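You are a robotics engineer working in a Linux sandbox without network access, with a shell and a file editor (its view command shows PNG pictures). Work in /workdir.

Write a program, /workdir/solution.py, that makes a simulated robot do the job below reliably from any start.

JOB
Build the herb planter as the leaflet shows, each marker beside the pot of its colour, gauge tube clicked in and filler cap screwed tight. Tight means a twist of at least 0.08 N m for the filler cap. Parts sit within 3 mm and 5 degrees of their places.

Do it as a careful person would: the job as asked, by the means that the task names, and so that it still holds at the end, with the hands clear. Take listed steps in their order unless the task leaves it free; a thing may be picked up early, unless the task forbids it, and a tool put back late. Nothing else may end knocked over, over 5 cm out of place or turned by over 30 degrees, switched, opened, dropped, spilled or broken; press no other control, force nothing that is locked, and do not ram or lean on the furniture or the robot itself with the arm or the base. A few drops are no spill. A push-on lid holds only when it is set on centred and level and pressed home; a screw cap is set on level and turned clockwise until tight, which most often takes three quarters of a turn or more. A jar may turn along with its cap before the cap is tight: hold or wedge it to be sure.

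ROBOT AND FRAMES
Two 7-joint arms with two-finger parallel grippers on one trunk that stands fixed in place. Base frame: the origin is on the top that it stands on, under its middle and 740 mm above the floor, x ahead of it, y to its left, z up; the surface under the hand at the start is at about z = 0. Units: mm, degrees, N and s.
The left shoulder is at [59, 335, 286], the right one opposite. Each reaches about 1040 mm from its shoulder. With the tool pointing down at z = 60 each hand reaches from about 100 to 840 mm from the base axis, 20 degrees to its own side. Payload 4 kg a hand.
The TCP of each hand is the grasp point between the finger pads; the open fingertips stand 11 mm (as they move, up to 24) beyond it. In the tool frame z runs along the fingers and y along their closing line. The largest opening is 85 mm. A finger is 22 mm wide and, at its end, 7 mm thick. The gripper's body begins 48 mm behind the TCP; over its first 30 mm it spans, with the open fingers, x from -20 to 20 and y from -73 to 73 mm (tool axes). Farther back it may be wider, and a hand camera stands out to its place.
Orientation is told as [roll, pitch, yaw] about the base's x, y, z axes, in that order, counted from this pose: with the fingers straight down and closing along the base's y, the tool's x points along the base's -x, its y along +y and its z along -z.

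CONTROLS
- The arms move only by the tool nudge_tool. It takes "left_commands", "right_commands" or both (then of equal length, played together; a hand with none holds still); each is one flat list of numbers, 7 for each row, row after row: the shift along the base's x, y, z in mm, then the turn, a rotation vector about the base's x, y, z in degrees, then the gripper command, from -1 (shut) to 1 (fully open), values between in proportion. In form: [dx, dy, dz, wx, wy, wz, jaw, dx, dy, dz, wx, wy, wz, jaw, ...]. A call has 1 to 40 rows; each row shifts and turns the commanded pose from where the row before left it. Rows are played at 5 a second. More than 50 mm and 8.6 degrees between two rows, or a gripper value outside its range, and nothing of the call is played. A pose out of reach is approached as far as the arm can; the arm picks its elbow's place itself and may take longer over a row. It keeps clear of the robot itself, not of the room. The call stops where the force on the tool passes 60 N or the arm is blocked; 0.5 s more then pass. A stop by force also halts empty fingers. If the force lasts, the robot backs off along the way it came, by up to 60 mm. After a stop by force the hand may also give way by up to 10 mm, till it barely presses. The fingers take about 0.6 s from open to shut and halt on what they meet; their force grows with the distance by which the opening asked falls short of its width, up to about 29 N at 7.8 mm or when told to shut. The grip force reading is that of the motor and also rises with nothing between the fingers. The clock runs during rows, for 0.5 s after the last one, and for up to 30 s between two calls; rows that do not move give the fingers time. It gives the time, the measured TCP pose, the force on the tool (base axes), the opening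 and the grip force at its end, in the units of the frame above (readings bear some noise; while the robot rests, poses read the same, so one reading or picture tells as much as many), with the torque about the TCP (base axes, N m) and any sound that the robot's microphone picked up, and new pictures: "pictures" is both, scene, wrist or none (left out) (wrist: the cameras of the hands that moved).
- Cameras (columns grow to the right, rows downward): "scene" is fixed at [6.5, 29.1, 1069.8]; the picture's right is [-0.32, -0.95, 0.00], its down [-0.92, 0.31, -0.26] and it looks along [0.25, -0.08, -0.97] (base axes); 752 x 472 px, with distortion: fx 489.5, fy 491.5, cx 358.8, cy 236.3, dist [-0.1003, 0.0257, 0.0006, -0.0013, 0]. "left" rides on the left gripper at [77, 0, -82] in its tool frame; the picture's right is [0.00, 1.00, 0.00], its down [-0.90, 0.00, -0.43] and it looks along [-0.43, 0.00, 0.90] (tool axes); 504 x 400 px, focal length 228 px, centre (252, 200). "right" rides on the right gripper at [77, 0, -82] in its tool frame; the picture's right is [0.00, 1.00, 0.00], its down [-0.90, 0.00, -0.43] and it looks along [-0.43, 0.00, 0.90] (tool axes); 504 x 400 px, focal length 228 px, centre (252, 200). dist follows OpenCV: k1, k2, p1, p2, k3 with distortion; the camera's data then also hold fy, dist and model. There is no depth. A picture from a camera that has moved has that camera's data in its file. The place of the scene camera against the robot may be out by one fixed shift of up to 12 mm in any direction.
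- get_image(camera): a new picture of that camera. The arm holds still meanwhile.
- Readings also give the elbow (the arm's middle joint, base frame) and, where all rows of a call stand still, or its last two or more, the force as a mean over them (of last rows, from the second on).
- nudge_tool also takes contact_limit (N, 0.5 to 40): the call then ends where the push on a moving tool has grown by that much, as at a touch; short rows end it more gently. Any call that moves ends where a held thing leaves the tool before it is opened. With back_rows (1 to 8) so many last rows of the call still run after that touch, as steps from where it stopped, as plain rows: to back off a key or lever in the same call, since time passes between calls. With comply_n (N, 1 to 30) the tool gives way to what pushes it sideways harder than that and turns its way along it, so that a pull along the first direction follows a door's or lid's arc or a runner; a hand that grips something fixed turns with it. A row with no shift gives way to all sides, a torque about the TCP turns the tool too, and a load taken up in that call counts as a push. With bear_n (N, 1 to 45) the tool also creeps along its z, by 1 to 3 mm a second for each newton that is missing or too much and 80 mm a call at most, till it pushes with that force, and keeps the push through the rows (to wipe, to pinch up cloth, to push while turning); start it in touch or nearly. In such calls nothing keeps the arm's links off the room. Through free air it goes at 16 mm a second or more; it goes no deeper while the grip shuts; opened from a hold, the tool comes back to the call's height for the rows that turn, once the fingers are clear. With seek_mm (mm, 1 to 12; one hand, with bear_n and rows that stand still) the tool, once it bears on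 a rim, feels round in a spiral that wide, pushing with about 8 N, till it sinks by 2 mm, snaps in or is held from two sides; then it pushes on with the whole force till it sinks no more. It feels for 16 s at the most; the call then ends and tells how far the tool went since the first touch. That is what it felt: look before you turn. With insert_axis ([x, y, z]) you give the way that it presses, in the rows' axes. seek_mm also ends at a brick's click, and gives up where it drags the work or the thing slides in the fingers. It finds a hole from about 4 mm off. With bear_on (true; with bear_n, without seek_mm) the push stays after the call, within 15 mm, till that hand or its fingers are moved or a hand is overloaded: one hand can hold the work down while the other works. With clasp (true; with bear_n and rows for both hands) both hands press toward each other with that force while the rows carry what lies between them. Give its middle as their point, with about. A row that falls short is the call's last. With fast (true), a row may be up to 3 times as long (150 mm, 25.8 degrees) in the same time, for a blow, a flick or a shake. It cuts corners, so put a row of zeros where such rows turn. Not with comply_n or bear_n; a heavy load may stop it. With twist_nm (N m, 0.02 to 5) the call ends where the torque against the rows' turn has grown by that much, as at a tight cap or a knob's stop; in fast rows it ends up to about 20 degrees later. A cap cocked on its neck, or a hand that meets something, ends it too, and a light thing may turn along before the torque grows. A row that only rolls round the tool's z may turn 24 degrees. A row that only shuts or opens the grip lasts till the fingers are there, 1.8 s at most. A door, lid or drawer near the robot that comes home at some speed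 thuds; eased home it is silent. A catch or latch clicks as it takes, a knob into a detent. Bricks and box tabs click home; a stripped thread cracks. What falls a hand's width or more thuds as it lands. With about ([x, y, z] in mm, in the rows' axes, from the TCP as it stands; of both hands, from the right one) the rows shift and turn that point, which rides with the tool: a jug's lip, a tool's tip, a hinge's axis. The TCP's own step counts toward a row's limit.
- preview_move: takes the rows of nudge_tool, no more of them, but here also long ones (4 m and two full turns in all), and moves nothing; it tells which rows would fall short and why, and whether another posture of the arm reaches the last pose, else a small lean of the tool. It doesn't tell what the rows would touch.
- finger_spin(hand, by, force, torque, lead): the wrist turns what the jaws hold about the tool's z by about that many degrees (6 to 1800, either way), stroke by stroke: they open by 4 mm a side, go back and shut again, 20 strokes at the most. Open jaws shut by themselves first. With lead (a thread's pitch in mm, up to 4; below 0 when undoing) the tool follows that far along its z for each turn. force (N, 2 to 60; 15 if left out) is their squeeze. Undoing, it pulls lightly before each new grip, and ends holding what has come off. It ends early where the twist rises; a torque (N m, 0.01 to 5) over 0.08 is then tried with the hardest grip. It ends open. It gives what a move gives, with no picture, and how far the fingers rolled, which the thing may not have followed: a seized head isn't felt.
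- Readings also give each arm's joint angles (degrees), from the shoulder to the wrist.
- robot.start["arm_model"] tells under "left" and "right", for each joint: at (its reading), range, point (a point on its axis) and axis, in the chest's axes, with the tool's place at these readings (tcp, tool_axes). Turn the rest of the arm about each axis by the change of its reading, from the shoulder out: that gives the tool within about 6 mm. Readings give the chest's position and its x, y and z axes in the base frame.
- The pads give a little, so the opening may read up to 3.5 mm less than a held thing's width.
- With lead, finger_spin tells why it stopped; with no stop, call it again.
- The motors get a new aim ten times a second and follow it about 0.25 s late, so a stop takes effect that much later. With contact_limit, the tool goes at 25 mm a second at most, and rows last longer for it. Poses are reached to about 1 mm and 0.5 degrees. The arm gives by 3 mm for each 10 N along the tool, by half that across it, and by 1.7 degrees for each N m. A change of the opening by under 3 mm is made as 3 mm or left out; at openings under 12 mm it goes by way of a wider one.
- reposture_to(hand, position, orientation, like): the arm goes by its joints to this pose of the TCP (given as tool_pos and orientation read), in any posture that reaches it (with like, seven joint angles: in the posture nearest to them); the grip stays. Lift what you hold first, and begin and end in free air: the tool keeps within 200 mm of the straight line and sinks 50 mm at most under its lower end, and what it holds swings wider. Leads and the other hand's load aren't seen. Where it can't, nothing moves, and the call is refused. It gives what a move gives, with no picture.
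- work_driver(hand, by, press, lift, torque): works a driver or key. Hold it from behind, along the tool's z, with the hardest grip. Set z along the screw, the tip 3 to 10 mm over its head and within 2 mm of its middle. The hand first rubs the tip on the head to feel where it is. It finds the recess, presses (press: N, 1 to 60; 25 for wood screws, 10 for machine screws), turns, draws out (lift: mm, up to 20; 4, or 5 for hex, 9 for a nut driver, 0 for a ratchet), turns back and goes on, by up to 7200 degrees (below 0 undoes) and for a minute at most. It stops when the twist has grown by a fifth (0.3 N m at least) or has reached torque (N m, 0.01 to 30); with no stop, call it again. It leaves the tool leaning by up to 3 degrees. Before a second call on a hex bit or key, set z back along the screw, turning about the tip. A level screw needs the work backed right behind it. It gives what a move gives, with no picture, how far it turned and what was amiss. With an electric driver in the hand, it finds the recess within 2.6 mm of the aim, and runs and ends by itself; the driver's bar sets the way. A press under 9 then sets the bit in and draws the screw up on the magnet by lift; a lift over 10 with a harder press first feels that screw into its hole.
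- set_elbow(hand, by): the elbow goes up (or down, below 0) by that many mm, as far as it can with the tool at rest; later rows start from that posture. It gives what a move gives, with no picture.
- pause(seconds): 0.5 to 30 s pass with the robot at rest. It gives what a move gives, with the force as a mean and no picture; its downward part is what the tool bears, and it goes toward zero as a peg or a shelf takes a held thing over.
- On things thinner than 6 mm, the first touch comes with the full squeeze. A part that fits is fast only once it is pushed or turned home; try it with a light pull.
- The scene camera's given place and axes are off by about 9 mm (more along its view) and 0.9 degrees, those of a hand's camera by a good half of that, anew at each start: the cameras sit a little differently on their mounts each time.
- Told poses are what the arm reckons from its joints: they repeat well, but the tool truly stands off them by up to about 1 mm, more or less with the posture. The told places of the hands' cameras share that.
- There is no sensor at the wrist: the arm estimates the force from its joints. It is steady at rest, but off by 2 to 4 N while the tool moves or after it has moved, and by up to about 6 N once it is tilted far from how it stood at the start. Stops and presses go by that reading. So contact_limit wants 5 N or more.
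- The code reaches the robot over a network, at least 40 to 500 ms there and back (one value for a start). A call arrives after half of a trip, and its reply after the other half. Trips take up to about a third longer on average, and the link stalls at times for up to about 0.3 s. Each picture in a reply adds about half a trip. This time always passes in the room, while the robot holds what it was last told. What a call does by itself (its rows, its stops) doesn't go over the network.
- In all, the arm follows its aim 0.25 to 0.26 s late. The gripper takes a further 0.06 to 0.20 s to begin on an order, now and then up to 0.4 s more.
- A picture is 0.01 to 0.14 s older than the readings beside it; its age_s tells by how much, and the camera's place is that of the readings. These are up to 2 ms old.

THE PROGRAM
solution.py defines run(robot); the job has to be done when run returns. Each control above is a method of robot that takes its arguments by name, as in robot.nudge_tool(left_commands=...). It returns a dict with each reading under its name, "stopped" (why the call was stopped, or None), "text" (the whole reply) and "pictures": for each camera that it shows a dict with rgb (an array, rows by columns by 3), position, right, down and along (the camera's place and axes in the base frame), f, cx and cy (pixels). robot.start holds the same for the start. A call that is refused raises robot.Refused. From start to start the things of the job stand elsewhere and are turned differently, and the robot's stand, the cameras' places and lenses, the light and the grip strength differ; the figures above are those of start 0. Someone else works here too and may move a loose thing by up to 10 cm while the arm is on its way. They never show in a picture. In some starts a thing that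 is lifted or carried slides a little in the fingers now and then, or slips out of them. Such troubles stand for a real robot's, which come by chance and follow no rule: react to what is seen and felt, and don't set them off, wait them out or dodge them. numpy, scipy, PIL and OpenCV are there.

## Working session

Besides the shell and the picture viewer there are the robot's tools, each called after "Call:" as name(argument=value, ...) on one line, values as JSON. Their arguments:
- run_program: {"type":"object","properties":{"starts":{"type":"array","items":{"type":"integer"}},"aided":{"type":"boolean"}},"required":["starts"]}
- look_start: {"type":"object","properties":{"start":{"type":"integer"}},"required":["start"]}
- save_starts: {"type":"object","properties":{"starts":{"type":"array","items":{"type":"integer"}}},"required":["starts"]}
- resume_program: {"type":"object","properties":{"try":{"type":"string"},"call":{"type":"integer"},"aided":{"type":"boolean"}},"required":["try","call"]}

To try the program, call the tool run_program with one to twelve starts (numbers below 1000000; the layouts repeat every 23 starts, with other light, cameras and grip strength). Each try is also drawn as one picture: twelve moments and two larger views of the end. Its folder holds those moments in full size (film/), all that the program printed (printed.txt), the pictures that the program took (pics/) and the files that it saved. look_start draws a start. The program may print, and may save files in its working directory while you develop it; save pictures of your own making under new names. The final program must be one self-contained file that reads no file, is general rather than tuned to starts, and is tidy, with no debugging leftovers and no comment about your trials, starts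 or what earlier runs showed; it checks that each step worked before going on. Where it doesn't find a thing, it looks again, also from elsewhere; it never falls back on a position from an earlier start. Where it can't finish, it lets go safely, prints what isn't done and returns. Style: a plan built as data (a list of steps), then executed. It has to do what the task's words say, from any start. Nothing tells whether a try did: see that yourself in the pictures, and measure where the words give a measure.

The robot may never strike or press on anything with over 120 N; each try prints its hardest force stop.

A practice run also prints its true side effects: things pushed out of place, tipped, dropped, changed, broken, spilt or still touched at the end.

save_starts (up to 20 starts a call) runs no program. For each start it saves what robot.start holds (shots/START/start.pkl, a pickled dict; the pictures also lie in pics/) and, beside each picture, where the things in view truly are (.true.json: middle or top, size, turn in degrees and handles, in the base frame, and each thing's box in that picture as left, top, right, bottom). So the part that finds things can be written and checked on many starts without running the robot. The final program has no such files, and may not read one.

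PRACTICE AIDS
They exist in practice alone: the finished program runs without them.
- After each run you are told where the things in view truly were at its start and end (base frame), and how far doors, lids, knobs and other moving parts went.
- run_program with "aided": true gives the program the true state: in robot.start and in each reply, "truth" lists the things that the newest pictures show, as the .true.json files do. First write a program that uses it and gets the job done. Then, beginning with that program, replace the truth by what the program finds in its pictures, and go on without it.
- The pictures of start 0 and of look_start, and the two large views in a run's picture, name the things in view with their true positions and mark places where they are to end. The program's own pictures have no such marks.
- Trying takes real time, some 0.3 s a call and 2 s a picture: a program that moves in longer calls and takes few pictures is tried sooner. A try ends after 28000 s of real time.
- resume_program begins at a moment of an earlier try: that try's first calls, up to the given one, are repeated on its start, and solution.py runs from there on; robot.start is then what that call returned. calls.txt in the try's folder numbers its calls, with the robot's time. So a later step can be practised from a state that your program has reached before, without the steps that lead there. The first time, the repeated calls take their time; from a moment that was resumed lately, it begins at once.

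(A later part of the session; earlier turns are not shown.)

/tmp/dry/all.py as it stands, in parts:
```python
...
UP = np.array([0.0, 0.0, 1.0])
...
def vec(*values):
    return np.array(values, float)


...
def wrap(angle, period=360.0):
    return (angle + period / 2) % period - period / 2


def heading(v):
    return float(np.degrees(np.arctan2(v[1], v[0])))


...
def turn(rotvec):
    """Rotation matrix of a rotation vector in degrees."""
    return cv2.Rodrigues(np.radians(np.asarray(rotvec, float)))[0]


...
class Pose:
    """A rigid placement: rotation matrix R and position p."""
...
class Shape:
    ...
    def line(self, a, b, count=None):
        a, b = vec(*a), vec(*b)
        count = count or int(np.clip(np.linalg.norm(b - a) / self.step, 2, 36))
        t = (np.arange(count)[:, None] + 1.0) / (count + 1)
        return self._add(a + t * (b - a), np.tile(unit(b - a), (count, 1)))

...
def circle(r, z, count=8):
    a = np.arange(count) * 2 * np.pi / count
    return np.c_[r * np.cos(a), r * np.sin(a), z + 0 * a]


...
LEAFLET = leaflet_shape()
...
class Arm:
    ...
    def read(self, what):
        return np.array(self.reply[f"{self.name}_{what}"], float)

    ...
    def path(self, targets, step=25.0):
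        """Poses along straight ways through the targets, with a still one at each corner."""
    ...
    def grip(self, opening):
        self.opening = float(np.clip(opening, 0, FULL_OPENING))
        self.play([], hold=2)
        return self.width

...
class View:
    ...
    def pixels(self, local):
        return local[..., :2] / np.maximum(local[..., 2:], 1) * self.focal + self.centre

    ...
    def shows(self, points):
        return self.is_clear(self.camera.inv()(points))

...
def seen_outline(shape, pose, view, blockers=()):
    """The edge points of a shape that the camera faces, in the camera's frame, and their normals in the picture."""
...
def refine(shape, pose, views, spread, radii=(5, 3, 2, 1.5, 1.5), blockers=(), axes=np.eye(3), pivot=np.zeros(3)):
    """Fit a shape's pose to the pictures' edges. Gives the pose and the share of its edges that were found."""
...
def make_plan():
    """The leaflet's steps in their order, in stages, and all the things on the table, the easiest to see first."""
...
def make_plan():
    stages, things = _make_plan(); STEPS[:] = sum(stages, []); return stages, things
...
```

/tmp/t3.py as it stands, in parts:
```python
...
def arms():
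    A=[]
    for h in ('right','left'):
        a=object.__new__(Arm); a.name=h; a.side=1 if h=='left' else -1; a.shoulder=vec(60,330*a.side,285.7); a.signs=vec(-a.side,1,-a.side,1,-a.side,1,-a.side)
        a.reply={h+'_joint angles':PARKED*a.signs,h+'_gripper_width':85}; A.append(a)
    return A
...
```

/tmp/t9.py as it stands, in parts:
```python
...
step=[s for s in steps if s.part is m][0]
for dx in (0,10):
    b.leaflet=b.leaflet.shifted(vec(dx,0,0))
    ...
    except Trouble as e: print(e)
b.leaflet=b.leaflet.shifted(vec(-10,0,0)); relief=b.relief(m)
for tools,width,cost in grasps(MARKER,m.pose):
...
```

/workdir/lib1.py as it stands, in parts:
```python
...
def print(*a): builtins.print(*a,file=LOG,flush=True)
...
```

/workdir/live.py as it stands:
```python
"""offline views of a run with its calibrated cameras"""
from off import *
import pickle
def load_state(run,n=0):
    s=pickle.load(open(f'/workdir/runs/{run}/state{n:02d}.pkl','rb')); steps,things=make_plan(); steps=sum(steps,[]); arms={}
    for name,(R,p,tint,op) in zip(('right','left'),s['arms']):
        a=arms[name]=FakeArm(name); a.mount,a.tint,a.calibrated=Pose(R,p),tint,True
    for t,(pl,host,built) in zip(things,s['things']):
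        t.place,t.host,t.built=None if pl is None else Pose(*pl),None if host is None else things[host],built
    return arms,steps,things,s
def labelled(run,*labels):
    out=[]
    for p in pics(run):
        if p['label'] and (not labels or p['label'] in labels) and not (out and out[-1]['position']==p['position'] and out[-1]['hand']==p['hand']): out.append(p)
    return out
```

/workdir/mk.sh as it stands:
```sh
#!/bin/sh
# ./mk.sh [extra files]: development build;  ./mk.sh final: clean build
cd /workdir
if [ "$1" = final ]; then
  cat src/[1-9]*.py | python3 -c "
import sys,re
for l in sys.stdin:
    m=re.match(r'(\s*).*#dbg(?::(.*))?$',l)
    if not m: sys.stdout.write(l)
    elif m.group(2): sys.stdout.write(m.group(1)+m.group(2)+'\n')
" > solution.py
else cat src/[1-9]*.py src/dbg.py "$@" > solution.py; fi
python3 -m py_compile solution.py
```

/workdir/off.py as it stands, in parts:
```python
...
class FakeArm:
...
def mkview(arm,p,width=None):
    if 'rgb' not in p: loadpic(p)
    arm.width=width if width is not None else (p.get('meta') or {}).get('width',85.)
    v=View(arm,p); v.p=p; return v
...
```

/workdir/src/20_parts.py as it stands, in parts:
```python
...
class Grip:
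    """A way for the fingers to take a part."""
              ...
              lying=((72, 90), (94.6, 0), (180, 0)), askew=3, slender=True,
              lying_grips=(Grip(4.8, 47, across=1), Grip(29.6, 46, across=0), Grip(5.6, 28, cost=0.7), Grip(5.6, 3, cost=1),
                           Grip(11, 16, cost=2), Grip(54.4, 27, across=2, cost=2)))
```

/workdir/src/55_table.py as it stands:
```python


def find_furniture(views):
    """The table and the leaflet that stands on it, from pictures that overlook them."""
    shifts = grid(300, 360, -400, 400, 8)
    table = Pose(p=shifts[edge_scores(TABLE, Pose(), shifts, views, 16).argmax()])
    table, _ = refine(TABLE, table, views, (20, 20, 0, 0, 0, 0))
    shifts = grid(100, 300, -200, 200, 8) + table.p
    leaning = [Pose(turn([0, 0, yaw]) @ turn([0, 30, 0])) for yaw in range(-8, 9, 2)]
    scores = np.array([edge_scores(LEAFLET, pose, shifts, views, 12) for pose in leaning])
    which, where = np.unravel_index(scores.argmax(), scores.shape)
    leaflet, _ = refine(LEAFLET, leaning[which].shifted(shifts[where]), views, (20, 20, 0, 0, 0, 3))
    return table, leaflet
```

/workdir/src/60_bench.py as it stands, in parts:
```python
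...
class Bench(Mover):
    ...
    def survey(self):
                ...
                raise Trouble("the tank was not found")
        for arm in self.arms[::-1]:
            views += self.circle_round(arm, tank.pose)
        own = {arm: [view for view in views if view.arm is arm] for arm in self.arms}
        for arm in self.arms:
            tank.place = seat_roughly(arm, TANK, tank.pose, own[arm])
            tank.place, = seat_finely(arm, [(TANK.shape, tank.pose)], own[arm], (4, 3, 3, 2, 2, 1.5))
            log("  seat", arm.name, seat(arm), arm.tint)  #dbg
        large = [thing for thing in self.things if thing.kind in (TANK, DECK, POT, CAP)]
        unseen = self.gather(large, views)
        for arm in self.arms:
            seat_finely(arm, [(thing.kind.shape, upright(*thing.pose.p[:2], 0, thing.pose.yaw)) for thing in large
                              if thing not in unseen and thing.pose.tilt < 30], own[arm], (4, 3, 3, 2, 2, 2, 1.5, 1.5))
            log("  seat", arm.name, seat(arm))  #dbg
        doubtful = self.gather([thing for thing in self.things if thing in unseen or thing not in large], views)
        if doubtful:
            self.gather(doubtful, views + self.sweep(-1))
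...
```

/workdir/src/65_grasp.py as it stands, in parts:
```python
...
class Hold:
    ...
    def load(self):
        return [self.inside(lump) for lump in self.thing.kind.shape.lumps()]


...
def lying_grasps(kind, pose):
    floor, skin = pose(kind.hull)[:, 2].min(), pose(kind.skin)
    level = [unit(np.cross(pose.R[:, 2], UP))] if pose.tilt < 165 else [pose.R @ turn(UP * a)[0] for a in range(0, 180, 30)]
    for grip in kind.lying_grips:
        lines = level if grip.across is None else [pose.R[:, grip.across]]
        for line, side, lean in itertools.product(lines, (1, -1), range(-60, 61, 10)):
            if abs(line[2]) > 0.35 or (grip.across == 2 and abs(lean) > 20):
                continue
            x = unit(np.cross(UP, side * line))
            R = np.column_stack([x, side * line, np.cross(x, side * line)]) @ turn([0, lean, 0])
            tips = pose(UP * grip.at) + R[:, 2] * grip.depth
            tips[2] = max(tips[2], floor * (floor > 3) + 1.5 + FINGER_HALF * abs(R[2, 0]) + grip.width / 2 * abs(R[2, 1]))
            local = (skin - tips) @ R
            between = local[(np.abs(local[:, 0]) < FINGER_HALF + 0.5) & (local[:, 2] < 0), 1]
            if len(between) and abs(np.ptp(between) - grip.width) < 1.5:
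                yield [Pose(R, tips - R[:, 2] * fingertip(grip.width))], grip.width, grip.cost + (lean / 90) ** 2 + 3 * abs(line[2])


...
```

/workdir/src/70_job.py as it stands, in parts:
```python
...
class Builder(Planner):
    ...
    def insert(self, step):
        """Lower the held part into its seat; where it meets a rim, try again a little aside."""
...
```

```bash
cd /workdir && cat > /tmp/t10.py <<'E'
import sys; sys.path.insert(0,'/workdir')
from drops import *
for run in sys.argv[1:]:
    s=pickle.load(open(f'/workdir/runs/{run}/state00.pkl','rb')); steps,things=make_plan(); arms={}
    for name,(R,p,tint,op) in zip(('right','left'),s['arms']):
        a=arms[name]=FakeArm(name); a.mount,a.tint,a.calibrated=Pose(R,p),tint,True
    L=Pose(*s['leaflet']); P=labelled(run,'park','visit')[:20]
    views=[mkview(arms[p['hand']],dict(p),85) for p in P]
    out=''
    for spread in ((20,20,0,0,0,3),(20,20,20,0,3,3)):
        q,sup=refine(LEAFLET,L,views,spread,(10,8,6,5,3,2,1.5))
        out+=' | %s yaw %.1f tilt %.1f sup %.2f'%((q.p-L.p).round(1),wrap(heading(q.R[:,1])-heading(L.R[:,1])),q.tilt,sup)
    print(run,L.p.round(),out,flush=True)
ims=[]
for v in views:
    if v.shows(q(vec([0,0,0],[0,212,0],[0,-212,0],[0,0,298]))).sum()>=2:
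        im=v.rgb.astype(np.uint8).copy(); im=cv2.resize(im,None,fx=1.4,fy=1.4)
        Pn,_=seen_outline(LEAFLET,q,v)
        for p in v.pixels(Pn[Pn[:,2]>20]): 
            if abs(p).max()<2000: cv2.circle(im,tuple(np.int32(((p+.5)*1.4-.5)*8)),7,(255,0,0),-1,cv2.LINE_AA,3)
        ims.append(im)
ims=(ims*4)[:4]
cv2.imwrite('/workdir/v/a.png',np.vstack([np.hstack(ims[:2]),np.hstack(ims[2:])])[:,:,::-1])
E
ls runs | tail -32 | tr '\n' ' '; timeout 300 python3 /tmp/t10.py 019_start12 019_start13 019_start15 021_start103 017_start4
```

```text
015_start4 015_start5 015_start6 015_start7 015_start8 015_start9 016_start2 017_start0 017_start1 017_start2 017_start4 017_start5 017_start7 018_start0 019_start12 019_start13 019_start14 019_start15 019_start16 019_start18 019_start19 020_start14 020_start15 020_start18 020_start19 020_start20 020_start21 020_start22 021_start101 021_start102 021_start103 021_start104 019_start12 [ 530. -182.    0.]  | [ 4.1 -4.5  0. ] yaw 0.3 tilt 30.0 sup 0.60 | [-0.2 -1.9  6.3] yaw -0.6 tilt 31.0 sup 0.90
019_start13 [ 542. -193.   -0.]  | [-1.1  2.2  0. ] yaw -1.3 tilt 30.0 sup 0.50 | [-5.   8.1  6.6] yaw -2.0 tilt 31.1 sup 0.84
019_start15 [ 548. -227.    0.]  | [ 0.9 -1.3  0. ] yaw -0.1 tilt 30.0 sup 0.59 | [-3.8  0.1  6.8] yaw -1.1 tilt 31.2 sup 0.84
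021_start103 [ 546. -190.    0.]  | [-4.   0.1  0. ] yaw 0.5 tilt 30.0 sup 0.52 | [-7.7  3.2  6.7] yaw -0.6 tilt 31.1 sup 0.85
017_start4 [ 538. -190.    0.]  | [1.2 0.9 0. ] yaw -1.6 tilt 30.0 sup 0.56 | [-0.8  4.3  5.9] yaw -2.6 tilt 31.1 sup 0.83
```

View /workdir/v/a.png

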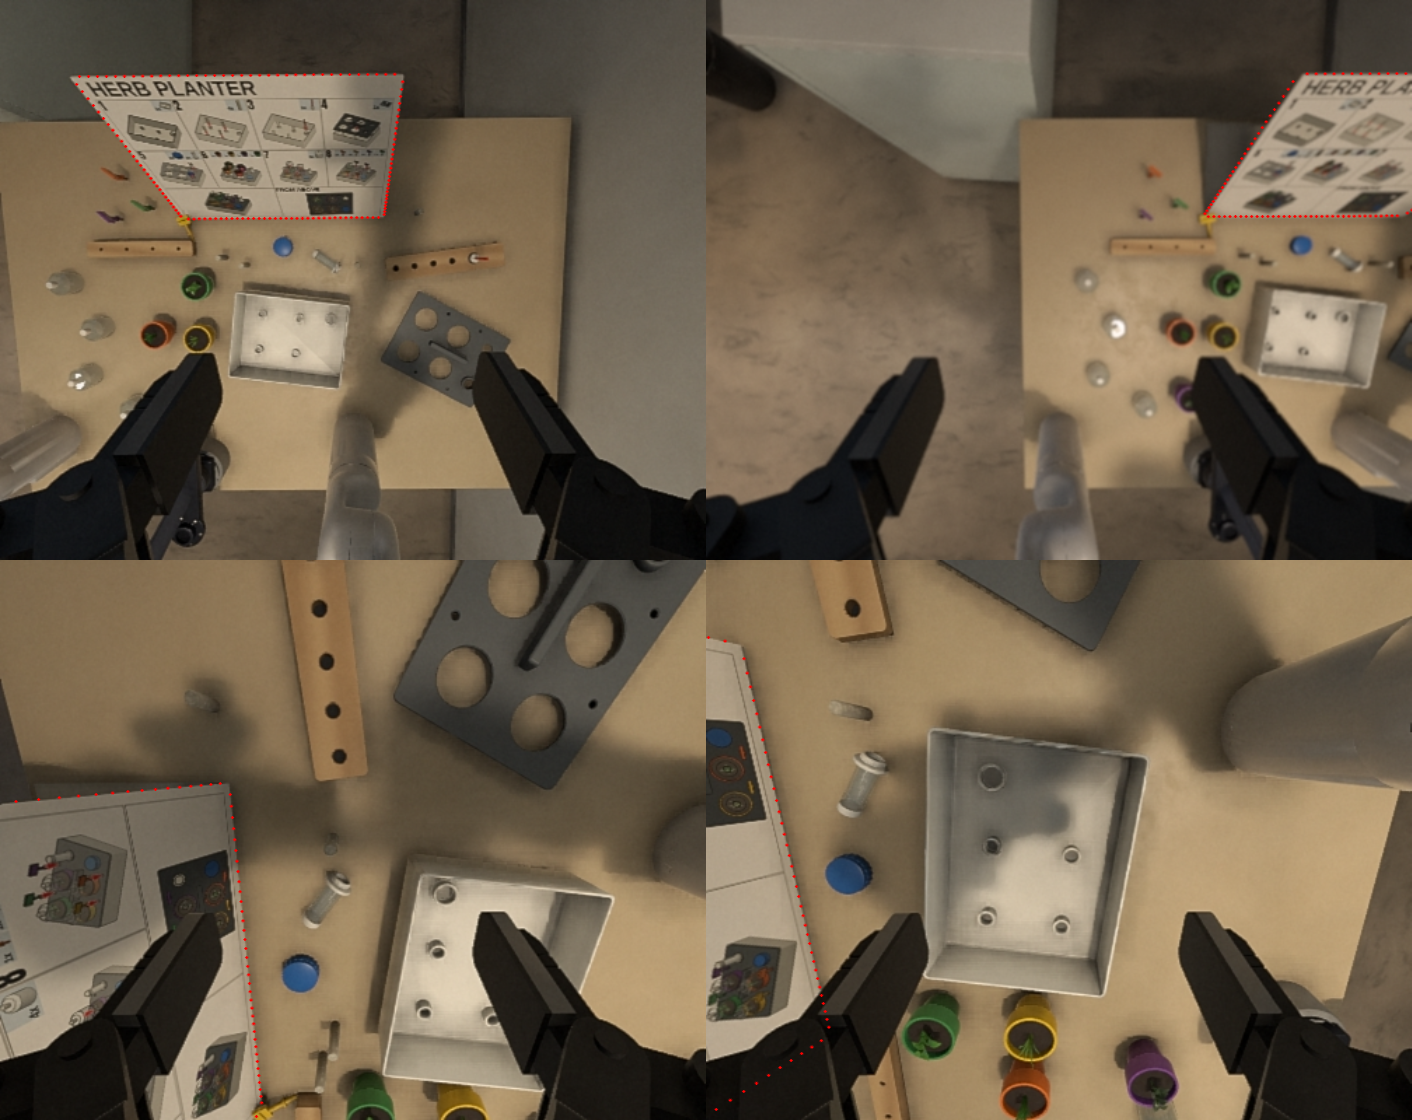

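```bash
cd /workdir && cp -r src old/src_ctx8 && python3 - <<'E'
import re
def sub(f,a,b):
    s=open('src/'+f).read(); assert s.count(a)==1,(f,a,s.count(a)); open('src/'+f,'w').write(s.replace(a,b))
sub('55_table.py',"Pose(turn([0, 0, yaw]) @ turn([0, 30, 0]))","Pose(turn([0, 0, yaw]) @ turn([0, 31, 0]), UP * 6.5)")
sub('60_bench.py',"""        large = [thing for""","""        self.leaflet, _ = refine(LEAFLET, self.leaflet, overview + views, (20, 20, 0, 0, 0, 3), (10, 8, 6, 5, 3, 2, 1.5))
        large = [thing for""")
sub('20_parts.py',"""Grip(29.6, 46, across=0), Grip(5.6, 28, cost=0.7), Grip(5.6, 3, cost=1),
                           Grip(11, 16, cost=2), Grip(54.4, 27, across=2, cost=2)))""","""Grip(29.6, 46, across=0), Grip(29.6, 35, across=0, cost=0.8),
                           Grip(5.6, 28, cost=0.7), Grip(5.6, 3, cost=1), Grip(11, 16, cost=2), Grip(11, 23, cost=2.3),
                           Grip(54.4, 27, across=2, cost=2)))""")
sub('65_grasp.py',"abs(line[2]) > 0.35","abs(line[2]) > 0.42")
E
sed -i 's/^for dx in (0,10):/L=b.leaflet; b.leaflet=Pose(turn([0,0,heading(L.R[:,1])-90-2.6])@turn([0,31,0]),L.p+vec(-.8,4.3,6.5))\nfor dx in (0,):/; s/^b.leaflet=b.leaflet.shifted(vec(-10,0,0)); //' /tmp/t9.py; timeout 300 python3 /tmp/t9.py | awk 'NR<4 || $1==29.6 || ($1==11 && $2>2.25)' | head -70
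```

```text
0 [(6.2, 'left', 11, 10), (6.2, 'left', 11, 0), (7.4, 'right', 11, 0), (7.4, 'right', 11, 10), (9.3, 'left', 11, 20), (9.3, 'left', 11, 20), (9.4, 'left', 11, 30), (9.5, 'left', 11, 30)]
11 (array([371.8,   1.3,   2.7]), 72.0)
drag left [528.3   3.1  48.9] [-20.  -34.6   0. ]
29.6 1.5 [-0.8 -0.3 -0.5] [545.  25.  27.] [4.2, 2.2] f -63 b -271
29.6 1.4 [-0.7 -0.4 -0.6] [544.  25.  29.] [3.7, 1.4] f -53 b -242
29.6 1.3 [-0.6 -0.4 -0.7] [542.  25.  30.] [3.0, 0.5] f -37 b -219
29.6 1.2 [-0.4 -0.4 -0.8] [540.  26.  31.] [2.3, 0] f -26 b -188
29.6 1.2 [-0.3 -0.4 -0.9] [537.  26.  31.] [1.5, 0] f -24 b -146
29.6 1.1 [-0.1 -0.4 -0.9] [534.  25.  31.] [0.6, 0] f -19 b -105
29.6 1.1 [ 0.1 -0.4 -0.9] [532.  25.  32.] [0, 0.1] f -14 b -62
29.6 1.1 [ 0.2 -0.3 -0.9] [529.  25.  31.] [0, 0.9] f -13 b -21
29.6 1.2 [ 0.4 -0.3 -0.9] [527.  24.  31.] [0, 2.3] f -12 b 25
29.6 1.2 [ 0.6 -0.2 -0.8] [524.  23.  31.] [0.1, 1.4] f -10 b 21
29.6 1.3 [ 0.7 -0.2 -0.7] [522.  22.  30.] [0.5, 1.5] f -7 b 13
29.6 1.4 [ 0.8 -0.1 -0.6] [521.  21.  29.] [0.9, 1.6] f -9 b 4
29.6 1.5 [ 0.9 -0.  -0.5] [519.  20.  27.] [1.1, 1.4] f -15 b -7
29.6 1.5 [ 0.9 -0.  -0.5] [519.  20.  27.] [1.1, 1.4] f -15 b -36
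29.6 1.4 [ 0.8 -0.1 -0.6] [521.  21.  29.] [0.9, 1.6] f -9 b -16
29.6 1.3 [ 0.7 -0.2 -0.7] [522.  22.  30.] [0.5, 1.8] f -7 b 5
29.6 1.2 [ 0.6 -0.2 -0.8] [524.  23.  31.] [0.1, 2.0] f -10 b 21
29.6 1.2 [ 0.4 -0.3 -0.9] [527.  24.  31.] [0, 2.3] f -12 b 28
29.6 1.1 [ 0.2 -0.3 -0.9] [529.  25.  31.] [0, 0.6] f -13 b 33
29.6 1.1 [ 0.1 -0.4 -0.9] [532.  25.  32.] [0.2, 0.8] f -14 b 13
29.6 1.1 [-0.1 -0.4 -0.9] [534.  25.  31.] [0.6, 0.7] f -19 b 4
29.6 1.2 [-0.3 -0.4 -0.9] [537.  26.  31.] [1.5, 0.6] f -24 b -26
29.6 1.2 [-0.4 -0.4 -0.8] [540.  26.  31.] [2.3, 0.7] f -26 b -54
29.6 1.3 [-0.6 -0.4 -0.7] [542.  25.  30.] [3.0, 0.8] f -37 b -95
29.6 1.4 [-0.7 -0.4 -0.6] [544.  25.  29.] [3.7, 1.4] f -53 b -153
29.6 1.5 [-0.8 -0.3 -0.5] [545.  25.  27.] [4.2, 2.2] f -63 b -187
29.6 2.3 [-0.8 -0.3 -0.5] [535.  21.  27.] [4.0, 2.0] f -46 b -271
29.6 2.2 [-0.7 -0.4 -0.6] [534.  22.  29.] [3.5, 1.2] f -35 b -240
29.6 2.1 [-0.6 -0.4 -0.7] [532.  22.  30.] [2.8, 0.3] f -31 b -210
29.6 2.0 [-0.4 -0.4 -0.8] [530.  23.  31.] [2.1, 0] f -29 b -177
29.6 2.0 [-0.3 -0.4 -0.9] [527.  23.  31.] [1.3, 0] f -2 b -133
29.6 1.9 [-0.1 -0.4 -0.9] [524.  22.  30.] [0.4, 0] f -2 b -94
29.6 1.9 [ 0.1 -0.4 -0.9] [522.  22.  29.] [0, 0.2] f -2 b -47
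29.6 1.9 [ 0.2 -0.3 -0.9] [519.  21.  30.] [0, 1.0] f -2 b -6
29.6 2.0 [ 0.4 -0.3 -0.9] [517.  21.  31.] [0, 2.4] f -2 b 28
29.6 2.0 [ 0.6 -0.2 -0.8] [514.  20.  31.] [0.1, 1.4] f -2 b 21
29.6 2.1 [ 0.7 -0.2 -0.7] [512.  19.  30.] [0.5, 1.5] f -3 b 13
29.6 2.2 [ 0.8 -0.1 -0.6] [511.  18.  29.] [0.9, 1.5] f -9 b 13
29.6 2.3 [ 0.9 -0.  -0.5] [509.  17.  27.] [1.1, 1.4] f -15 b 4
29.6 2.3 [ 0.9 -0.  -0.5] [509.  17.  27.] [1.1, 1.4] f -15 b -36
29.6 2.2 [ 0.8 -0.1 -0.6] [511.  18.  29.] [0.9, 1.6] f -9 b -16
29.6 2.1 [ 0.7 -0.2 -0.7] [512.  19.  30.] [0.5, 1.7] f -3 b 5
29.6 2.0 [ 0.6 -0.2 -0.8] [514.  20.  31.] [0.1, 2.0] f -2 b 21
29.6 2.0 [ 0.4 -0.3 -0.9] [517.  21.  31.] [0, 2.4] f -2 b 28
29.6 1.9 [ 0.2 -0.3 -0.9] [519.  21.  30.] [0, 0.6] f -2 b 32
29.6 1.9 [ 0.1 -0.4 -0.9] [522.  22.  29.] [0.2, 0.7] f -2 b 30
29.6 1.9 [-0.1 -0.4 -0.9] [524.  22.  30.] [0.4, 0.7] f -2 b 8
29.6 2.0 [-0.3 -0.4 -0.9] [527.  23.  31.] [1.3, 0.6] f -2 b -9
29.6 2.0 [-0.4 -0.4 -0.8] [530.  23.  31.] [2.1, 0.7] f -29 b -37
29.6 2.1 [-0.6 -0.4 -0.7] [532.  22.  30.] [2.8, 0.8] f -31 b -83
29.6 2.2 [-0.7 -0.4 -0.6] [534.  22.  29.] [3.5, 1.2] f -35 b -136
29.6 2.3 [-0.8 -0.3 -0.5] [535.  21.  27.] [4.0, 2.0] f -46 b -187
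11 2.3 [ 0.7  0.2 -0.6] [494.   7.  25.] [1.6, 0.7] f -9 b 43
11 2.4 [ 0.8  0.2 -0.5] [492.   7.  23.] [1.8, 0.9] f -11 b 30
11 2.4 [ 0.8  0.2 -0.5] [492.   7.  23.] [1.8, 0.7] f -11 b -71
11 2.3 [ 0.7  0.2 -0.6] [494.   7.  25.] [1.8, 0.6] f -9 b -39
11 2.3 [ 0.  0. -1.] [512.  13.  27.] [0, 0] f 2 b -62
11 2.3 [ 0.2  0.1 -1. ] [509.  12.  27.] [0.0, 0] f 2 b -20
11 2.3 [ 0.3  0.1 -0.9] [507.  11.  28.] [0.8, 0.0] f 2 b 28
11 2.4 [ 0.5  0.1 -0.9] [504.  11.  28.] [1.0, 0.1] f 2 b 43
11 2.4 [ 0.5  0.1 -0.9] [504.  11.  28.] [1.0, 0.1] f 2 b 41
11 2.3 [ 0.3  0.1 -0.9] [507.  11.  28.] [0.8, 0.0] f 2 b 50
11 2.3 [ 0.2  0.1 -1. ] [509.  12.  27.] [0.6, 0] f 2 b 54
11 2.3 [ 0.  0. -1.] [512.  13.  27.] [0.6, 0] f 2 b 44
```

```bash
cd /workdir && python3 - <<'E'
def sub(f,a,b):
    s=open('src/'+f).read(); assert s.count(a)==1,(f,a,s.count(a)); open('src/'+f,'w').write(s.replace(a,b))
sub('65_grasp.py',"FINGER_HALF * abs(R[2, 0]) + grip.width / 2 * abs(R[2, 1]))","FINGER_HALF * abs(R[2, 0]) + (grip.width / 2 + 12) * abs(R[2, 1]))")
E
timeout 300 python3 /tmp/t9.py | head -3; cat /tmp/dryall.sh; timeout 200 python3 dry.py 019_start12 021_start103; free -m
```

```text
0 [(3.5, 'right', 29.6, 36), (3.5, 'right', 29.6, 36), (3.6, 'right', 29.6, 29), (3.6, 'right', 29.6, 29), (4.5, 'right', 29.6, 45), (4.5, 'right', 29.6, 45), (5.4, 'right', 29.6, 24), (5.9, 'right', 29.6, 22)]
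29.6 (array([312. ,  61.1,   2.7]), 72.0)
drag left [528.3   3.1  48.9] [-20.  -34.6   0. ]
cd /workdir
A="017_start0 017_start1 017_start2 015_start3 017_start4 017_start5 015_start6 017_start7 015_start8 021_start101 021_start102"
B="021_start103 021_start104 019_start13 020_start14 020_start15 019_start16 020_start18 020_start19 020_start20 020_start21 020_start22"
(timeout 560 python3 -u dry.py $A > /tmp/dA.txt 2>&1 & timeout 560 python3 -u dry.py $B > /tmp/dB.txt 2>&1; wait); cut -c1-200 /tmp/dA.txt /tmp/dB.txt
The planter is built.
019_start12 19s sim 952 strain 1.0 END 396 952.2837278033805 undone [] 1.5 0.0 1.1 0.7 0.7 1.6 1.5 3.1 0.1 2.8 0.8 1.9 1.1 1.5 0.9 0.4 inf 2.5 2.0 1.9 1.6
     STEP 6 filler cap  TROUBLE the hand has no room to turn the filler cap
The planter is built.
021_start103 19s sim 938 strain 0.8 END 391 937.7140750921197 undone [] 0.6 1.1 0.7 4.1 0.9 1.3 1.7 inf 2.9 0.1 2.9 0.3 2.0 0.1 1.4 0.8 0.7 1.6 3.1 1.9 1.3
     STEP 6 filler cap  TROUBLE the hand has no room to turn the filler cap
               total        used        free      shared  buff/cache   available
Mem:            3984         399        3448          13         369        3585
Swap:              0           0           0
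```

```bash
cd /workdir && printf 'RESUME, LAST = None, 99\nINJECT = [range(12,16), range(16,20)]\n' > /tmp/o.py; ./mk.sh src/x_run.py /tmp/o.py && tail -3 solution.py
```

```text
    log('END', robot.n, robot.t, 'undone', [str(s.part) for s in STEPS if not s.part.built])
RESUME, LAST = None, 99
INJECT = [range(12,16), range(16,20)]
```

Call:
run_program(starts=[27,33,24,25,40,23,26], aided=true)

```text
start 27: the program ran to its end; ended at 1941 s after 636 calls; force stops 0; side effects: none; picture: runs/022_start27/film.png
truly, at the start (base frame, mm): planter tank middle [286.0, -201.0, 30.0], turned -97.0 degrees; planter deck middle [250.0, -532.0, 16.0], turned -118.0 degrees; wick middle [456.0, -60.0, 23.0], turned 132.0 degrees; green herb pot middle [397.0, -12.0, 36.0], turned -90.0 degrees; clear dome middle [132.0, 145.0, 29.0], turned -130.0 degrees; green marker middle [560.0, 88.0, 28.0], turned -126.0 degrees; wick middle [439.0, -107.0, 23.0], turned 106.0 degrees; purple herb pot middle [153.0, 55.0, 36.0], turned -152.0 degrees; clear dome middle [201.0, 247.0, 29.0], turned 56.0 degrees; purple marker middle [538.0, 156.0, 28.0], turned -133.0 degrees; wick middle [437.0, -341.0, 23.0], turned -38.0 degrees; yellow herb pot middle [288.0, -11.0, 36.0], turned -78.0 degrees; clear dome middle [308.0, 213.0, 29.0], turned -39.0 degrees; yellow marker middle [517.0, 14.0, 10.0], turned -78.0 degrees; wick middle [546.0, -469.0, 23.0], turned -132.0 degrees; orange herb pot middle [297.0, 78.0, 36.0], turned -77.0 degrees
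truly, at the end (base frame, mm): planter tank middle [288.0, -202.0, 30.0], turned -99.0 degrees; planter deck middle [288.0, -201.0, 69.0], turned -99.0 degrees; green herb pot middle [338.0, -137.0, 73.0], turned -99.0 degrees; clear dome middle [248.0, -205.0, 105.0], turned -124.0 degrees; green marker middle [366.0, -179.0, 78.0], turned -99.0 degrees; purple herb pot middle [326.0, -218.0, 73.0], turned 10.0 degrees; clear dome middle [260.0, -126.0, 105.0], turned 47.0 degrees; purple marker middle [353.0, -258.0, 78.0], turned -99.0 degrees; yellow herb pot middle [259.0, -126.0, 73.0], turned -120.0 degrees; clear dome middle [326.0, -217.0, 105.0], turned -32.0 degrees; yellow marker middle [221.0, -157.0, 78.0], turned 81.0 degrees; orange herb pot middle [247.0, -205.0, 73.0], turned 49.0 degrees; clear dome middle [338.0, -138.0, 105.0], turned 101.0 degrees; orange marker middle [622.0, 141.0, 28.0], turned 52.0 degrees; level float middle [321.0, -285.0, 45.0], turned -77.0 degrees; gauge tube middle [320.0, -285.0, 91.0], turned 121.0 degrees

start 33: the program ran to its end; ended at 1423 s after 545 calls; force stops 0; side effects: none; picture: runs/022_start33/film.png
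truly, at the start (base frame, mm): planter tank middle [186.0, -111.0, 30.0], turned -83.0 degrees; planter deck middle [256.0, -400.0, 16.0], turned -90.0 degrees; wick middle [423.0, -164.0, 23.0], turned -157.0 degrees; green herb pot middle [346.0, 94.0, 36.0], turned -159.0 degrees; clear dome middle [265.0, 369.0, 29.0], turned 177.0 degrees; green marker middle [466.0, 233.0, 28.0], turned -69.0 degrees; wick middle [560.0, -365.0, 23.0], turned -115.0 degrees; purple herb pot middle [117.0, 191.0, 36.0], turned -75.0 degrees; clear dome middle [271.0, 254.0, 29.0], turned -98.0 degrees; purple marker middle [529.0, 295.0, 28.0], turned 37.0 degrees; wick middle [39.0, -211.0, 23.0], turned 1.0 degrees; yellow herb pot middle [144.0, 95.0, 36.0], turned 137.0 degrees; clear dome middle [379.0, 402.0, 29.0], turned -7.0 degrees; yellow marker middle [442.0, 9.0, 28.0], turned 149.0 degrees; wick middle [590.0, -346.0, 23.0], turned -13.0 degrees; orange herb pot middle [246.0, 96.0, 36.0], turned -109.0 degrees
truly, at the end (base frame, mm): planter tank middle [189.0, -112.0, 30.0], turned -83.0 degrees; planter deck middle [189.0, -112.0, 69.0], turned -83.0 degrees; green herb pot middle [221.0, -39.0, 73.0], turned 178.0 degrees; clear dome middle [231.0, -119.0, 105.0], turned -117.0 degrees; green marker middle [258.0, -71.0, 78.0], turned 96.0 degrees; purple herb pot middle [230.0, -119.0, 73.0], turned -54.0 degrees; clear dome middle [221.0, -40.0, 105.0], turned -152.0 degrees; purple marker middle [267.0, -150.0, 78.0], turned -83.0 degrees; yellow herb pot middle [142.0, -48.0, 73.0], turned 113.0 degrees; clear dome middle [152.0, -128.0, 105.0], turned -79.0 degrees; yellow marker middle [113.0, -87.0, 78.0], turned 96.0 degrees; orange herb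 pot middle [151.0, -128.0, 73.0], turned -57.0 degrees; clear dome middle [142.0, -48.0, 105.0], turned -163.0 degrees; orange marker middle [122.0, -167.0, 78.0], turned -83.0 degrees; gauge tube middle [243.0, -185.0, 91.0], turned 134.0 degrees; filler cap middle [159.0, -195.0, 73.0], turned -109.0 degrees
The planter is built.

start 24: the program ran to its end; ended at 1064 s after 406 calls; force stops 0; side effects: none; picture: runs/022_start24/film.png
truly, at the start (base frame, mm): planter tank middle [264.0, -223.0, 30.0], turned -30.0 degrees; planter deck middle [189.0, -540.0, 16.0], turned 54.0 degrees; wick middle [592.0, -495.0, 23.0], turned 147.0 degrees; green herb pot middle [372.0, -9.0, 36.0], turned -87.0 degrees; clear dome middle [173.0, -43.0, 29.0], turned 91.0 degrees; green marker middle [504.0, 132.0, 32.0], turned 33.0 degrees; wick middle [412.0, -496.0, 23.0], turned 142.0 degrees; purple herb pot middle [159.0, 100.0, 36.0], turned -102.0 degrees; clear dome middle [225.0, 302.0, 29.0], turned 156.0 degrees; purple marker middle [675.0, 138.0, 28.0], turned 121.0 degrees; wick middle [421.0, -562.0, 23.0], turned 32.0 degrees; yellow herb pot middle [274.0, 27.0, 36.0], turned -137.0 degrees; clear dome middle [362.0, 265.0, 29.0], turned -159.0 degrees; yellow marker middle [480.0, 13.0, 28.0], turned -138.0 degrees; wick middle [583.0, -457.0, 23.0], turned -173.0 degrees; orange herb pot middle [383.0, 123.0, 36.0], turned -62.0 degrees
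truly, at the end (base frame, mm): planter tank middle [264.0, -223.0, 30.0], turned -30.0 degrees; planter deck middle [264.0, -223.0, 69.0], turned -31.0 degrees; green herb pot middle [223.0, -153.0, 73.0], turned -132.0 degrees; clear dome middle [251.0, -263.0, 105.0], turned 110.0 degrees; green marker middle [504.0, 132.0, 32.0], turned 33.0 degrees; purple herb pot middle [292.0, -194.0, 73.0], turned -171.0 degrees; clear dome middle [181.0, -222.0, 105.0], turned -159.0 degrees; purple marker middle [675.0, 138.0, 28.0], turned 121.0 degrees; yellow herb pot middle [182.0, -223.0, 73.0], turned 43.0 degrees; clear dome middle [292.0, -194.0, 105.0], turned 96.0 degrees; yellow marker middle [480.0, 13.0, 28.0], turned -138.0 degrees; orange herb pot middle [251.0, -263.0, 73.0], turned -77.0 degrees; clear dome middle [117.0, 266.0, 25.0], turned 54.0 degrees; orange marker middle [617.0, 122.0, 28.0], turned -32.0 degrees; level float middle [353.0, -223.0, 45.0], turned -75.0 degrees; gauge tube middle [354.0, -224.0, 91.0], turned 7.0 degrees
Giving up: the dome is out of the fingers' reach.
Not done: dome, green marker, purple marker, yellow marker, orange marker.

start 25: the program ran to its end; ended at 1592 s after 583 calls; force stops 0; side effects: none; picture: runs/022_start25/film.png
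truly, at the start (base frame, mm): planter tank middle [225.0, -218.0, 30.0], turned 97.0 degrees; planter deck middle [183.0, -527.0, 16.0], turned 96.0 degrees; wick middle [373.0, -431.0, 23.0], turned 52.0 degrees; green herb pot middle [353.0, -31.0, 36.0], turned -114.0 degrees; clear dome middle [103.0, 98.0, 29.0], turned -88.0 degrees; green marker middle [453.0, 125.0, 28.0], turned 31.0 degrees; wick middle [491.0, -243.0, 23.0], turned -113.0 degrees; purple herb pot middle [244.0, 106.0, 36.0], turned 78.0 degrees; clear dome middle [260.0, 295.0, 29.0], turned 170.0 degrees; purple marker middle [613.0, 126.0, 28.0], turned 17.0 degrees; wick middle [331.0, -498.0, 23.0], turned 98.0 degrees; yellow herb pot middle [180.0, -5.0, 36.0], turned 70.0 degrees; clear dome middle [454.0, -54.0, 29.0], turned 95.0 degrees; yellow marker middle [513.0, -42.0, 28.0], turned -82.0 degrees; wick middle [356.0, -151.0, 23.0], turned 6.0 degrees; orange herb pot middle [350.0, 63.0, 36.0], turned -123.0 degrees
truly, at the end (base frame, mm): planter tank middle [226.0, -220.0, 30.0], turned 96.0 degrees; planter deck middle [227.0, -220.0, 69.0], turned 96.0 degrees; green herb pot middle [195.0, -295.0, 73.0], turned -48.0 degrees; clear dome middle [194.0, -295.0, 105.0], turned -67.0 degrees; green marker middle [158.0, -262.0, 78.0], turned 96.0 degrees; purple herb pot middle [187.0, -215.0, 73.0], turned 70.0 degrees; clear dome middle [186.0, -216.0, 105.0], turned -140.0 degrees; purple marker middle [150.0, -183.0, 78.0], turned -84.0 degrees; yellow herb pot middle [275.0, -286.0, 73.0], turned 31.0 degrees; clear dome middle [267.0, -206.0, 105.0], turned 60.0 degrees; yellow marker middle [303.0, -247.0, 78.0], turned -84.0 degrees; orange herb pot middle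 [267.0, -206.0, 73.0], turned -132.0 degrees; clear dome middle [275.0, -286.0, 105.0], turned -146.0 degrees; orange marker middle [295.0, -167.0, 78.0], turned 96.0 degrees; level float middle [173.0, -148.0, 45.0], turned -72.0 degrees; gauge tube middle [174.0, -148.0, 91.0], turned -31.0 degrees
The planter is built.

start 40: the program ran to its end; ended at 22 s after 7 calls; force stops 0; side effects: none; picture: runs/022_start40/film.png
truly, at the start (base frame, mm): planter tank middle [290.0, 56.0, 30.0], turned 172.0 degrees; planter deck middle [181.0, -164.0, 16.0], turned -174.0 degrees; wick middle [455.0, -78.0, 23.0], turned 33.0 degrees; green herb pot middle [392.0, 284.0, 36.0], turned -93.0 degrees; clear dome middle [618.0, 453.0, 29.0], turned -103.0 degrees; green marker middle [433.0, 372.0, 28.0], turned -157.0 degrees; wick middle [433.0, 187.0, 23.0], turned 19.0 degrees; purple herb pot middle [191.0, 281.0, 36.0], turned -15.0 degrees; clear dome middle [179.0, 372.0, 29.0], turned 101.0 degrees; purple marker middle [372.0, 526.0, 28.0], turned 146.0 degrees; wick middle [536.0, -212.0, 23.0], turned -73.0 degrees; yellow herb pot middle [305.0, 235.0, 36.0], turned -4.0 degrees; clear dome middle [274.0, 538.0, 29.0], turned -174.0 degrees; yellow marker middle [383.0, 365.0, 28.0], turned 156.0 degrees; wick middle [649.0, -161.0, 23.0], turned -11.0 degrees; orange herb pot middle [297.0, 369.0, 36.0], turned -116.0 degrees
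truly, at the end (base frame, mm): planter tank middle [290.0, 56.0, 30.0], turned 172.0 degrees; planter deck middle [181.0, -164.0, 16.0], turned -174.0 degrees; wick middle [455.0, -78.0, 23.0], turned 33.0 degrees; green herb pot middle [392.0, 284.0, 36.0], turned -93.0 degrees; clear dome middle [618.0, 453.0, 29.0], turned -103.0 degrees; green marker middle [433.0, 372.0, 28.0], turned -157.0 degrees; wick middle [433.0, 187.0, 23.0], turned 19.0 degrees; purple herb pot middle [191.0, 281.0, 36.0], turned -15.0 degrees; clear dome middle [179.0, 372.0, 29.0], turned 101.0 degrees; purple marker middle [372.0, 526.0, 28.0], turned 146.0 degrees; wick middle [536.0, -212.0, 23.0], turned -73.0 degrees; yellow herb pot middle [305.0, 235.0, 36.0], turned -4.0 degrees; clear dome middle [274.0, 538.0, 29.0], turned -174.0 degrees; yellow marker middle [383.0, 365.0, 28.0], turned 156.0 degrees; wick middle [649.0, -161.0, 23.0], turned -11.0 degrees; orange herb pot middle [297.0, 369.0, 36.0], turned -116.0 degrees
Giving up: the tank was not found.
The hands could not be parked: the right arm has no free way.
Not done: wick, wick, wick, wick, float, deck, filler cap, gauge tube, green pot, purple pot, yellow pot, orange pot, dome, dome, dome, dome, green marker, purple marker, yellow marker, orange marker.

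start 23: the program ran to its end; ended at 1487 s after 566 calls; force stops 0; side effects: none; picture: runs/022_start23/film.png
truly, at the start (base frame, mm): planter tank middle [305.0, -188.0, 30.0], turned -90.0 degrees; planter deck middle [197.0, -535.0, 16.0], turned 8.0 degrees; wick middle [453.0, -386.0, 23.0], turned -138.0 degrees; green herb pot middle [358.0, -13.0, 36.0], turned -30.0 degrees; clear dome middle [221.0, 182.0, 29.0], turned 4.0 degrees; green marker middle [445.0, 70.0, 28.0], turned -3.0 degrees; wick middle [122.0, -226.0, 23.0], turned -168.0 degrees; purple herb pot middle [136.0, 125.0, 36.0], turned -27.0 degrees; clear dome middle [380.0, 299.0, 29.0], turned 30.0 degrees; purple marker middle [467.0, 209.0, 33.0], turned -90.0 degrees; wick middle [364.0, -363.0, 23.0], turned -104.0 degrees; yellow herb pot middle [112.0, -72.0, 36.0], turned -11.0 degrees; clear dome middle [554.0, 161.0, 29.0], turned 1.0 degrees; yellow marker middle [449.0, -41.0, 28.0], turned -2.0 degrees; wick middle [563.0, -534.0, 23.0], turned 101.0 degrees; orange herb pot middle [358.0, 115.0, 36.0], turned -37.0 degrees
truly, at the end (base frame, mm): planter tank middle [307.0, -187.0, 30.0], turned -91.0 degrees; planter deck middle [307.0, -186.0, 69.0], turned -91.0 degrees; green herb pot middle [348.0, -116.0, 73.0], turned -32.0 degrees; clear dome middle [348.0, -116.0, 105.0], turned 3.0 degrees; green marker middle [380.0, -153.0, 78.0], turned -92.0 degrees; purple herb pot middle [347.0, -196.0, 73.0], turned 166.0 degrees; clear dome middle [347.0, -195.0, 105.0], turned -20.0 degrees; purple marker middle [379.0, -233.0, 78.0], turned -91.0 degrees; yellow herb pot middle [268.0, -114.0, 73.0], turned 18.0 degrees;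 clear dome middle [267.0, -193.0, 105.0], turned -76.0 degrees; yellow marker middle [234.0, -150.0, 78.0], turned -91.0 degrees; orange herb pot middle [266.0, -194.0, 73.0], turned 6.0 degrees; clear dome middle [268.0, -114.0, 105.0], turned 51.0 degrees; orange marker middle [232.0, -230.0, 78.0], turned 89.0 degrees; level float middle [350.0, -265.0, 45.0], turned -70.0 degrees; gauge tube middle [350.0, -265.0, 91.0], turned -171.0 degrees
The planter is built.

start 26: the program ran to its end; ended at 1839 s after 638 calls; force stops 0; side effects: none; picture: runs/022_start26/film.png
truly, at the start (base frame, mm): planter tank middle [291.0, -150.0, 30.0], turned -92.0 degrees; planter deck middle [275.0, -406.0, 16.0], turned 165.0 degrees; wick middle [542.0, -410.0, 23.0], turned -160.0 degrees; green herb pot middle [368.0, 28.0, 36.0], turned -161.0 degrees; clear dome middle [131.0, 240.0, 29.0], turned 37.0 degrees; green marker middle [423.0, 168.0, 33.0], turned -89.0 degrees; wick middle [580.0, -423.0, 23.0], turned 84.0 degrees; purple herb pot middle [133.0, 104.0, 36.0], turned -146.0 degrees; clear dome middle [211.0, 379.0, 29.0], turned 122.0 degrees; purple marker middle [369.0, 242.0, 28.0], turned 64.0 degrees; wick middle [447.0, -607.0, 23.0], turned -98.0 degrees; yellow herb pot middle [132.0, 2.0, 36.0], turned 12.0 degrees; clear dome middle [277.0, 227.0, 29.0], turned 163.0 degrees; yellow marker middle [483.0, 48.0, 28.0], turned 61.0 degrees; wick middle [487.0, -279.0, 23.0], turned 7.0 degrees; orange herb pot middle [235.0, 48.0, 36.0], turned 34.0 degrees
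truly, at the end (base frame, mm): planter tank middle [292.0, -151.0, 30.0], turned -92.0 degrees; planter deck middle [292.0, -151.0, 69.0], turned -92.0 degrees; green herb pot middle [335.0, -84.0, 73.0], turned -178.0 degrees; clear dome middle [336.0, -84.0, 105.0], turned -11.0 degrees; green marker middle [423.0, 168.0, 33.0], turned -89.0 degrees; purple herb pot middle [333.0, -163.0, 73.0], turned -110.0 degrees; clear dome middle [211.0, 379.0, 29.0], turned 122.0 degrees; purple marker middle [325.0, 109.0, 5.0], turned -52.0 degrees; yellow herb pot middle [256.0, -80.0, 73.0], turned 9.0 degrees; clear dome middle [332.0, -163.0, 105.0], turned 121.0 degrees; yellow marker middle [483.0, 48.0, 28.0], turned 61.0 degrees; orange herb pot middle [252.0, -160.0, 73.0], turned 62.0 degrees; clear dome middle [601.0, 273.0, 29.0], turned 41.0 degrees; orange marker middle [577.0, 135.0, 28.0], turned 178.0 degrees; level float middle [334.0, -230.0, 45.0], turned -77.0 degrees; gauge tube middle [334.0, -231.0, 91.0], turned 94.0 degrees
```

```bash
cd /workdir; for s in 27 24 40 26; do echo "=== $s"; grep -E "^STEP|TROUBLE|GIVEN|CRASH|END|stopover|drag|INJECTED|UNCONF|OUT OF|visit:" runs/022_start$s/log.txt | cut -c1-170 | tail -60; done
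```

```text
=== 27
STEP 0 wick call 43 t 139 cpu 80 real 320
STEP 1 wick call 59 t 204 cpu 82 real 396
STEP 2 wick call 77 t 242 cpu 84 real 449
STEP 3 wick call 93 t 273 cpu 86 real 492
STEP 4 float call 110 t 313 cpu 87 real 544
STEP 5 deck call 136 t 389 cpu 90 real 630
STEP 6 filler cap call 151 t 430 cpu 91 real 679
STEP 7 gauge tube call 202 t 568 cpu 93 real 930
   stopover cost 4.07 [ 272.6 -411.7   15.6] yaw 60 tilt 94
STEP 8 green pot call 244 t 695 cpu 101 real 1110
STEP 9 purple pot call 260 t 728 cpu 103 real 1153
STEP 10 yellow pot call 276 t 773 cpu 105 real 1229
STEP 11 orange pot call 292 t 807 cpu 107 real 1288
STEP 12 dome call 308 t 849 cpu 109 real 1365
STEP 13 dome call 333 t 895 cpu 111 real 1462
STEP 14 dome call 350 t 936 cpu 113 real 1529
   INJECTED from 74 [ 0. 22. -0.] [10.3 -0.8 40. ]
  TROUBLE injected drop
STEP 15 dome call 389 t 1047 cpu 123 real 1698
STEP 16 green marker call 404 t 1078 cpu 124 real 1752
STEP 17 purple marker call 419 t 1111 cpu 126 real 1809
STEP 18 yellow marker call 434 t 1144 cpu 128 real 1868
   stopover cost 15.54 [369.   -0.    2.7] yaw -30 tilt 72
  TROUBLE the yellow marker was not found
   stopover cost 13.14 [309.2  59.7   2.7] yaw 120 tilt 72
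  TROUBLE the fingers shut to 0 mm on the yellow marker
   stopover cost 10.66 [309.2  59.7   2.7] yaw 120 tilt 72
   INJECTED from 58 [-0.9 -5.1  0. ] [ 0.4 -1.5 40. ]
  TROUBLE injected drop
   stopover cost 16.57 [291.4 178.9   6.9] yaw 120 tilt 95
  TROUBLE the fingers shut to 40 mm on the yellow marker
   stopover cost 11.62 [369.   -0.    2.7] yaw -30 tilt 72
   stopover cost 9.50 [309.2  59.7   2.7] yaw 120 tilt 72
   stopover cost 9.09 [263.2  73.7   2.7] yaw 150 tilt 72
   stopover cost 4.76 [331.1  21.9   0. ] yaw 90 tilt 0
OUT OF TIME
END 636 1940.7 undone ['orange marker']
=== 24
STEP 0 wick call 43 t 145 cpu 78 real 342
STEP 1 wick call 59 t 210 cpu 79 real 417
STEP 2 wick call 75 t 245 cpu 81 real 469
STEP 3 wick call 93 t 281 cpu 82 real 525
STEP 4 float call 109 t 313 cpu 84 real 570
STEP 5 deck call 134 t 383 cpu 87 real 657
   stopover cost 3.83 [ 240.8 -591.7   -0. ] yaw 30 tilt 0
STEP 6 filler cap call 172 t 473 cpu 91 real 775
STEP 7 gauge tube call 223 t 604 cpu 93 real 1045
   stopover cost 4.00 [ 434.3 -170.2   15.6] yaw 150 tilt 94
STEP 8 green pot call 268 t 734 cpu 103 real 1243
STEP 9 purple pot call 284 t 768 cpu 105 real 1303
STEP 10 yellow pot call 299 t 802 cpu 107 real 1373
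STEP 11 orange pot call 315 t 845 cpu 109 real 1451
STEP 12 dome call 331 t 879 cpu 111 real 1518
   INJECTED from 67 [11.  19.1 -0. ] [-3.9 -2.7 40. ]
  TROUBLE injected drop
  TROUBLE the fingers have no room round the dome
  TROUBLE the dome is out of the fingers' reach
  TROUBLE the fingers have no room round the dome
  TROUBLE the dome is out of the fingers' reach
  TROUBLE the fingers have no room round the dome
GIVEN UP the fingers have no room round the dome
STEP 13 dome call 359 t 950 cpu 122 real 1635
STEP 14 dome call 374 t 988 cpu 123 real 1700
STEP 15 dome call 389 t 1023 cpu 125 real 1764
STEP 12 dome call 405 t 1056 cpu 126 real 1823
  TROUBLE the fingers have no room round the dome
  TROUBLE the dome is out of the fingers' reach
  TROUBLE the fingers have no room round the dome
  TROUBLE the dome is out of the fingers' reach
  TROUBLE the fingers have no room round the dome
  TROUBLE the dome is out of the fingers' reach
GIVEN UP the dome is out of the fingers' reach
END 406 1063.4 undone ['dome', 'green marker', 'purple marker', 'yellow marker', 'orange marker']
=== 40
   visit: the right arm has no free way
   visit: the right arm has no free way
   visit: the right arm has no free way
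   visit: the right arm has no free way
   visit: the right arm has no free way
   visit: the right arm has no free way
   visit: the right arm has no free way
   visit: the right arm has no free way
   visit: the right arm has no free way
   visit: the right arm has no free way
   visit: the right arm has no free way
   visit: the right arm has no free way
   visit: the right arm has no free way
   visit: the right arm has no free way
   visit: the right arm has no free way
   visit: the right arm has no free way
   visit: the right arm has no free way
   visit: the right arm has no free way
END 7 22.2 undone ['wick', 'wick', 'wick', 'wick', 'float', 'deck', 'filler cap', 'gauge tube', 'green pot', 'purple pot', 'yellow pot', 'orange pot', 'dome', 'dome', 'do
=== 26
STEP 0 wick call 43 t 150 cpu 79 real 346
STEP 1 wick call 59 t 211 cpu 80 real 423
STEP 2 wick call 75 t 244 cpu 82 real 472
STEP 3 wick call 91 t 276 cpu 83 real 520
STEP 4 float call 107 t 308 cpu 85 real 566
STEP 5 deck call 132 t 374 cpu 88 real 646
STEP 6 filler cap call 147 t 411 cpu 89 real 695
STEP 7 gauge tube call 204 t 546 cpu 91 real 949
   stopover cost 3.69 [ 292.9 -362.4   15.6] yaw 60 tilt 94
STEP 8 green pot call 247 t 654 cpu 99 real 1113
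STEP 9 purple pot call 261 t 685 cpu 101 real 1156
  TROUBLE the left arm was stopped: stopped in row 4 (left hand): the held thing left the tool; the commanded pose is now the measured one
  TROUBLE the purple pot is nowhere to be seen
  TROUBLE the purple pot is nowhere to be seen
  TROUBLE the purple pot is nowhere to be seen
   visit: the left arm was stopped: stopped (left hand): the held thing left the tool; the commanded pose is now the measured one
  TROUBLE the purple pot is nowhere to be seen
   stopover cost 5.92 [ 201.4 -438.8    0. ] yaw 0 tilt 0
STEP 10 yellow pot call 538 t 1584 cpu 283 real 2736
STEP 11 orange pot call 552 t 1620 cpu 284 real 2796
STEP 12 dome call 566 t 1653 cpu 287 real 2852
STEP 13 dome call 583 t 1690 cpu 289 real 2910
  TROUBLE the dome was not found
   INJECTED from 48 [15.6 15.6 -0. ] [-0.2 -0.9 40. ]
  TROUBLE injected drop
OUT OF TIME
END 638 1838.6 undone ['dome', 'dome', 'green marker', 'purple marker', 'yellow marker', 'orange marker']
```

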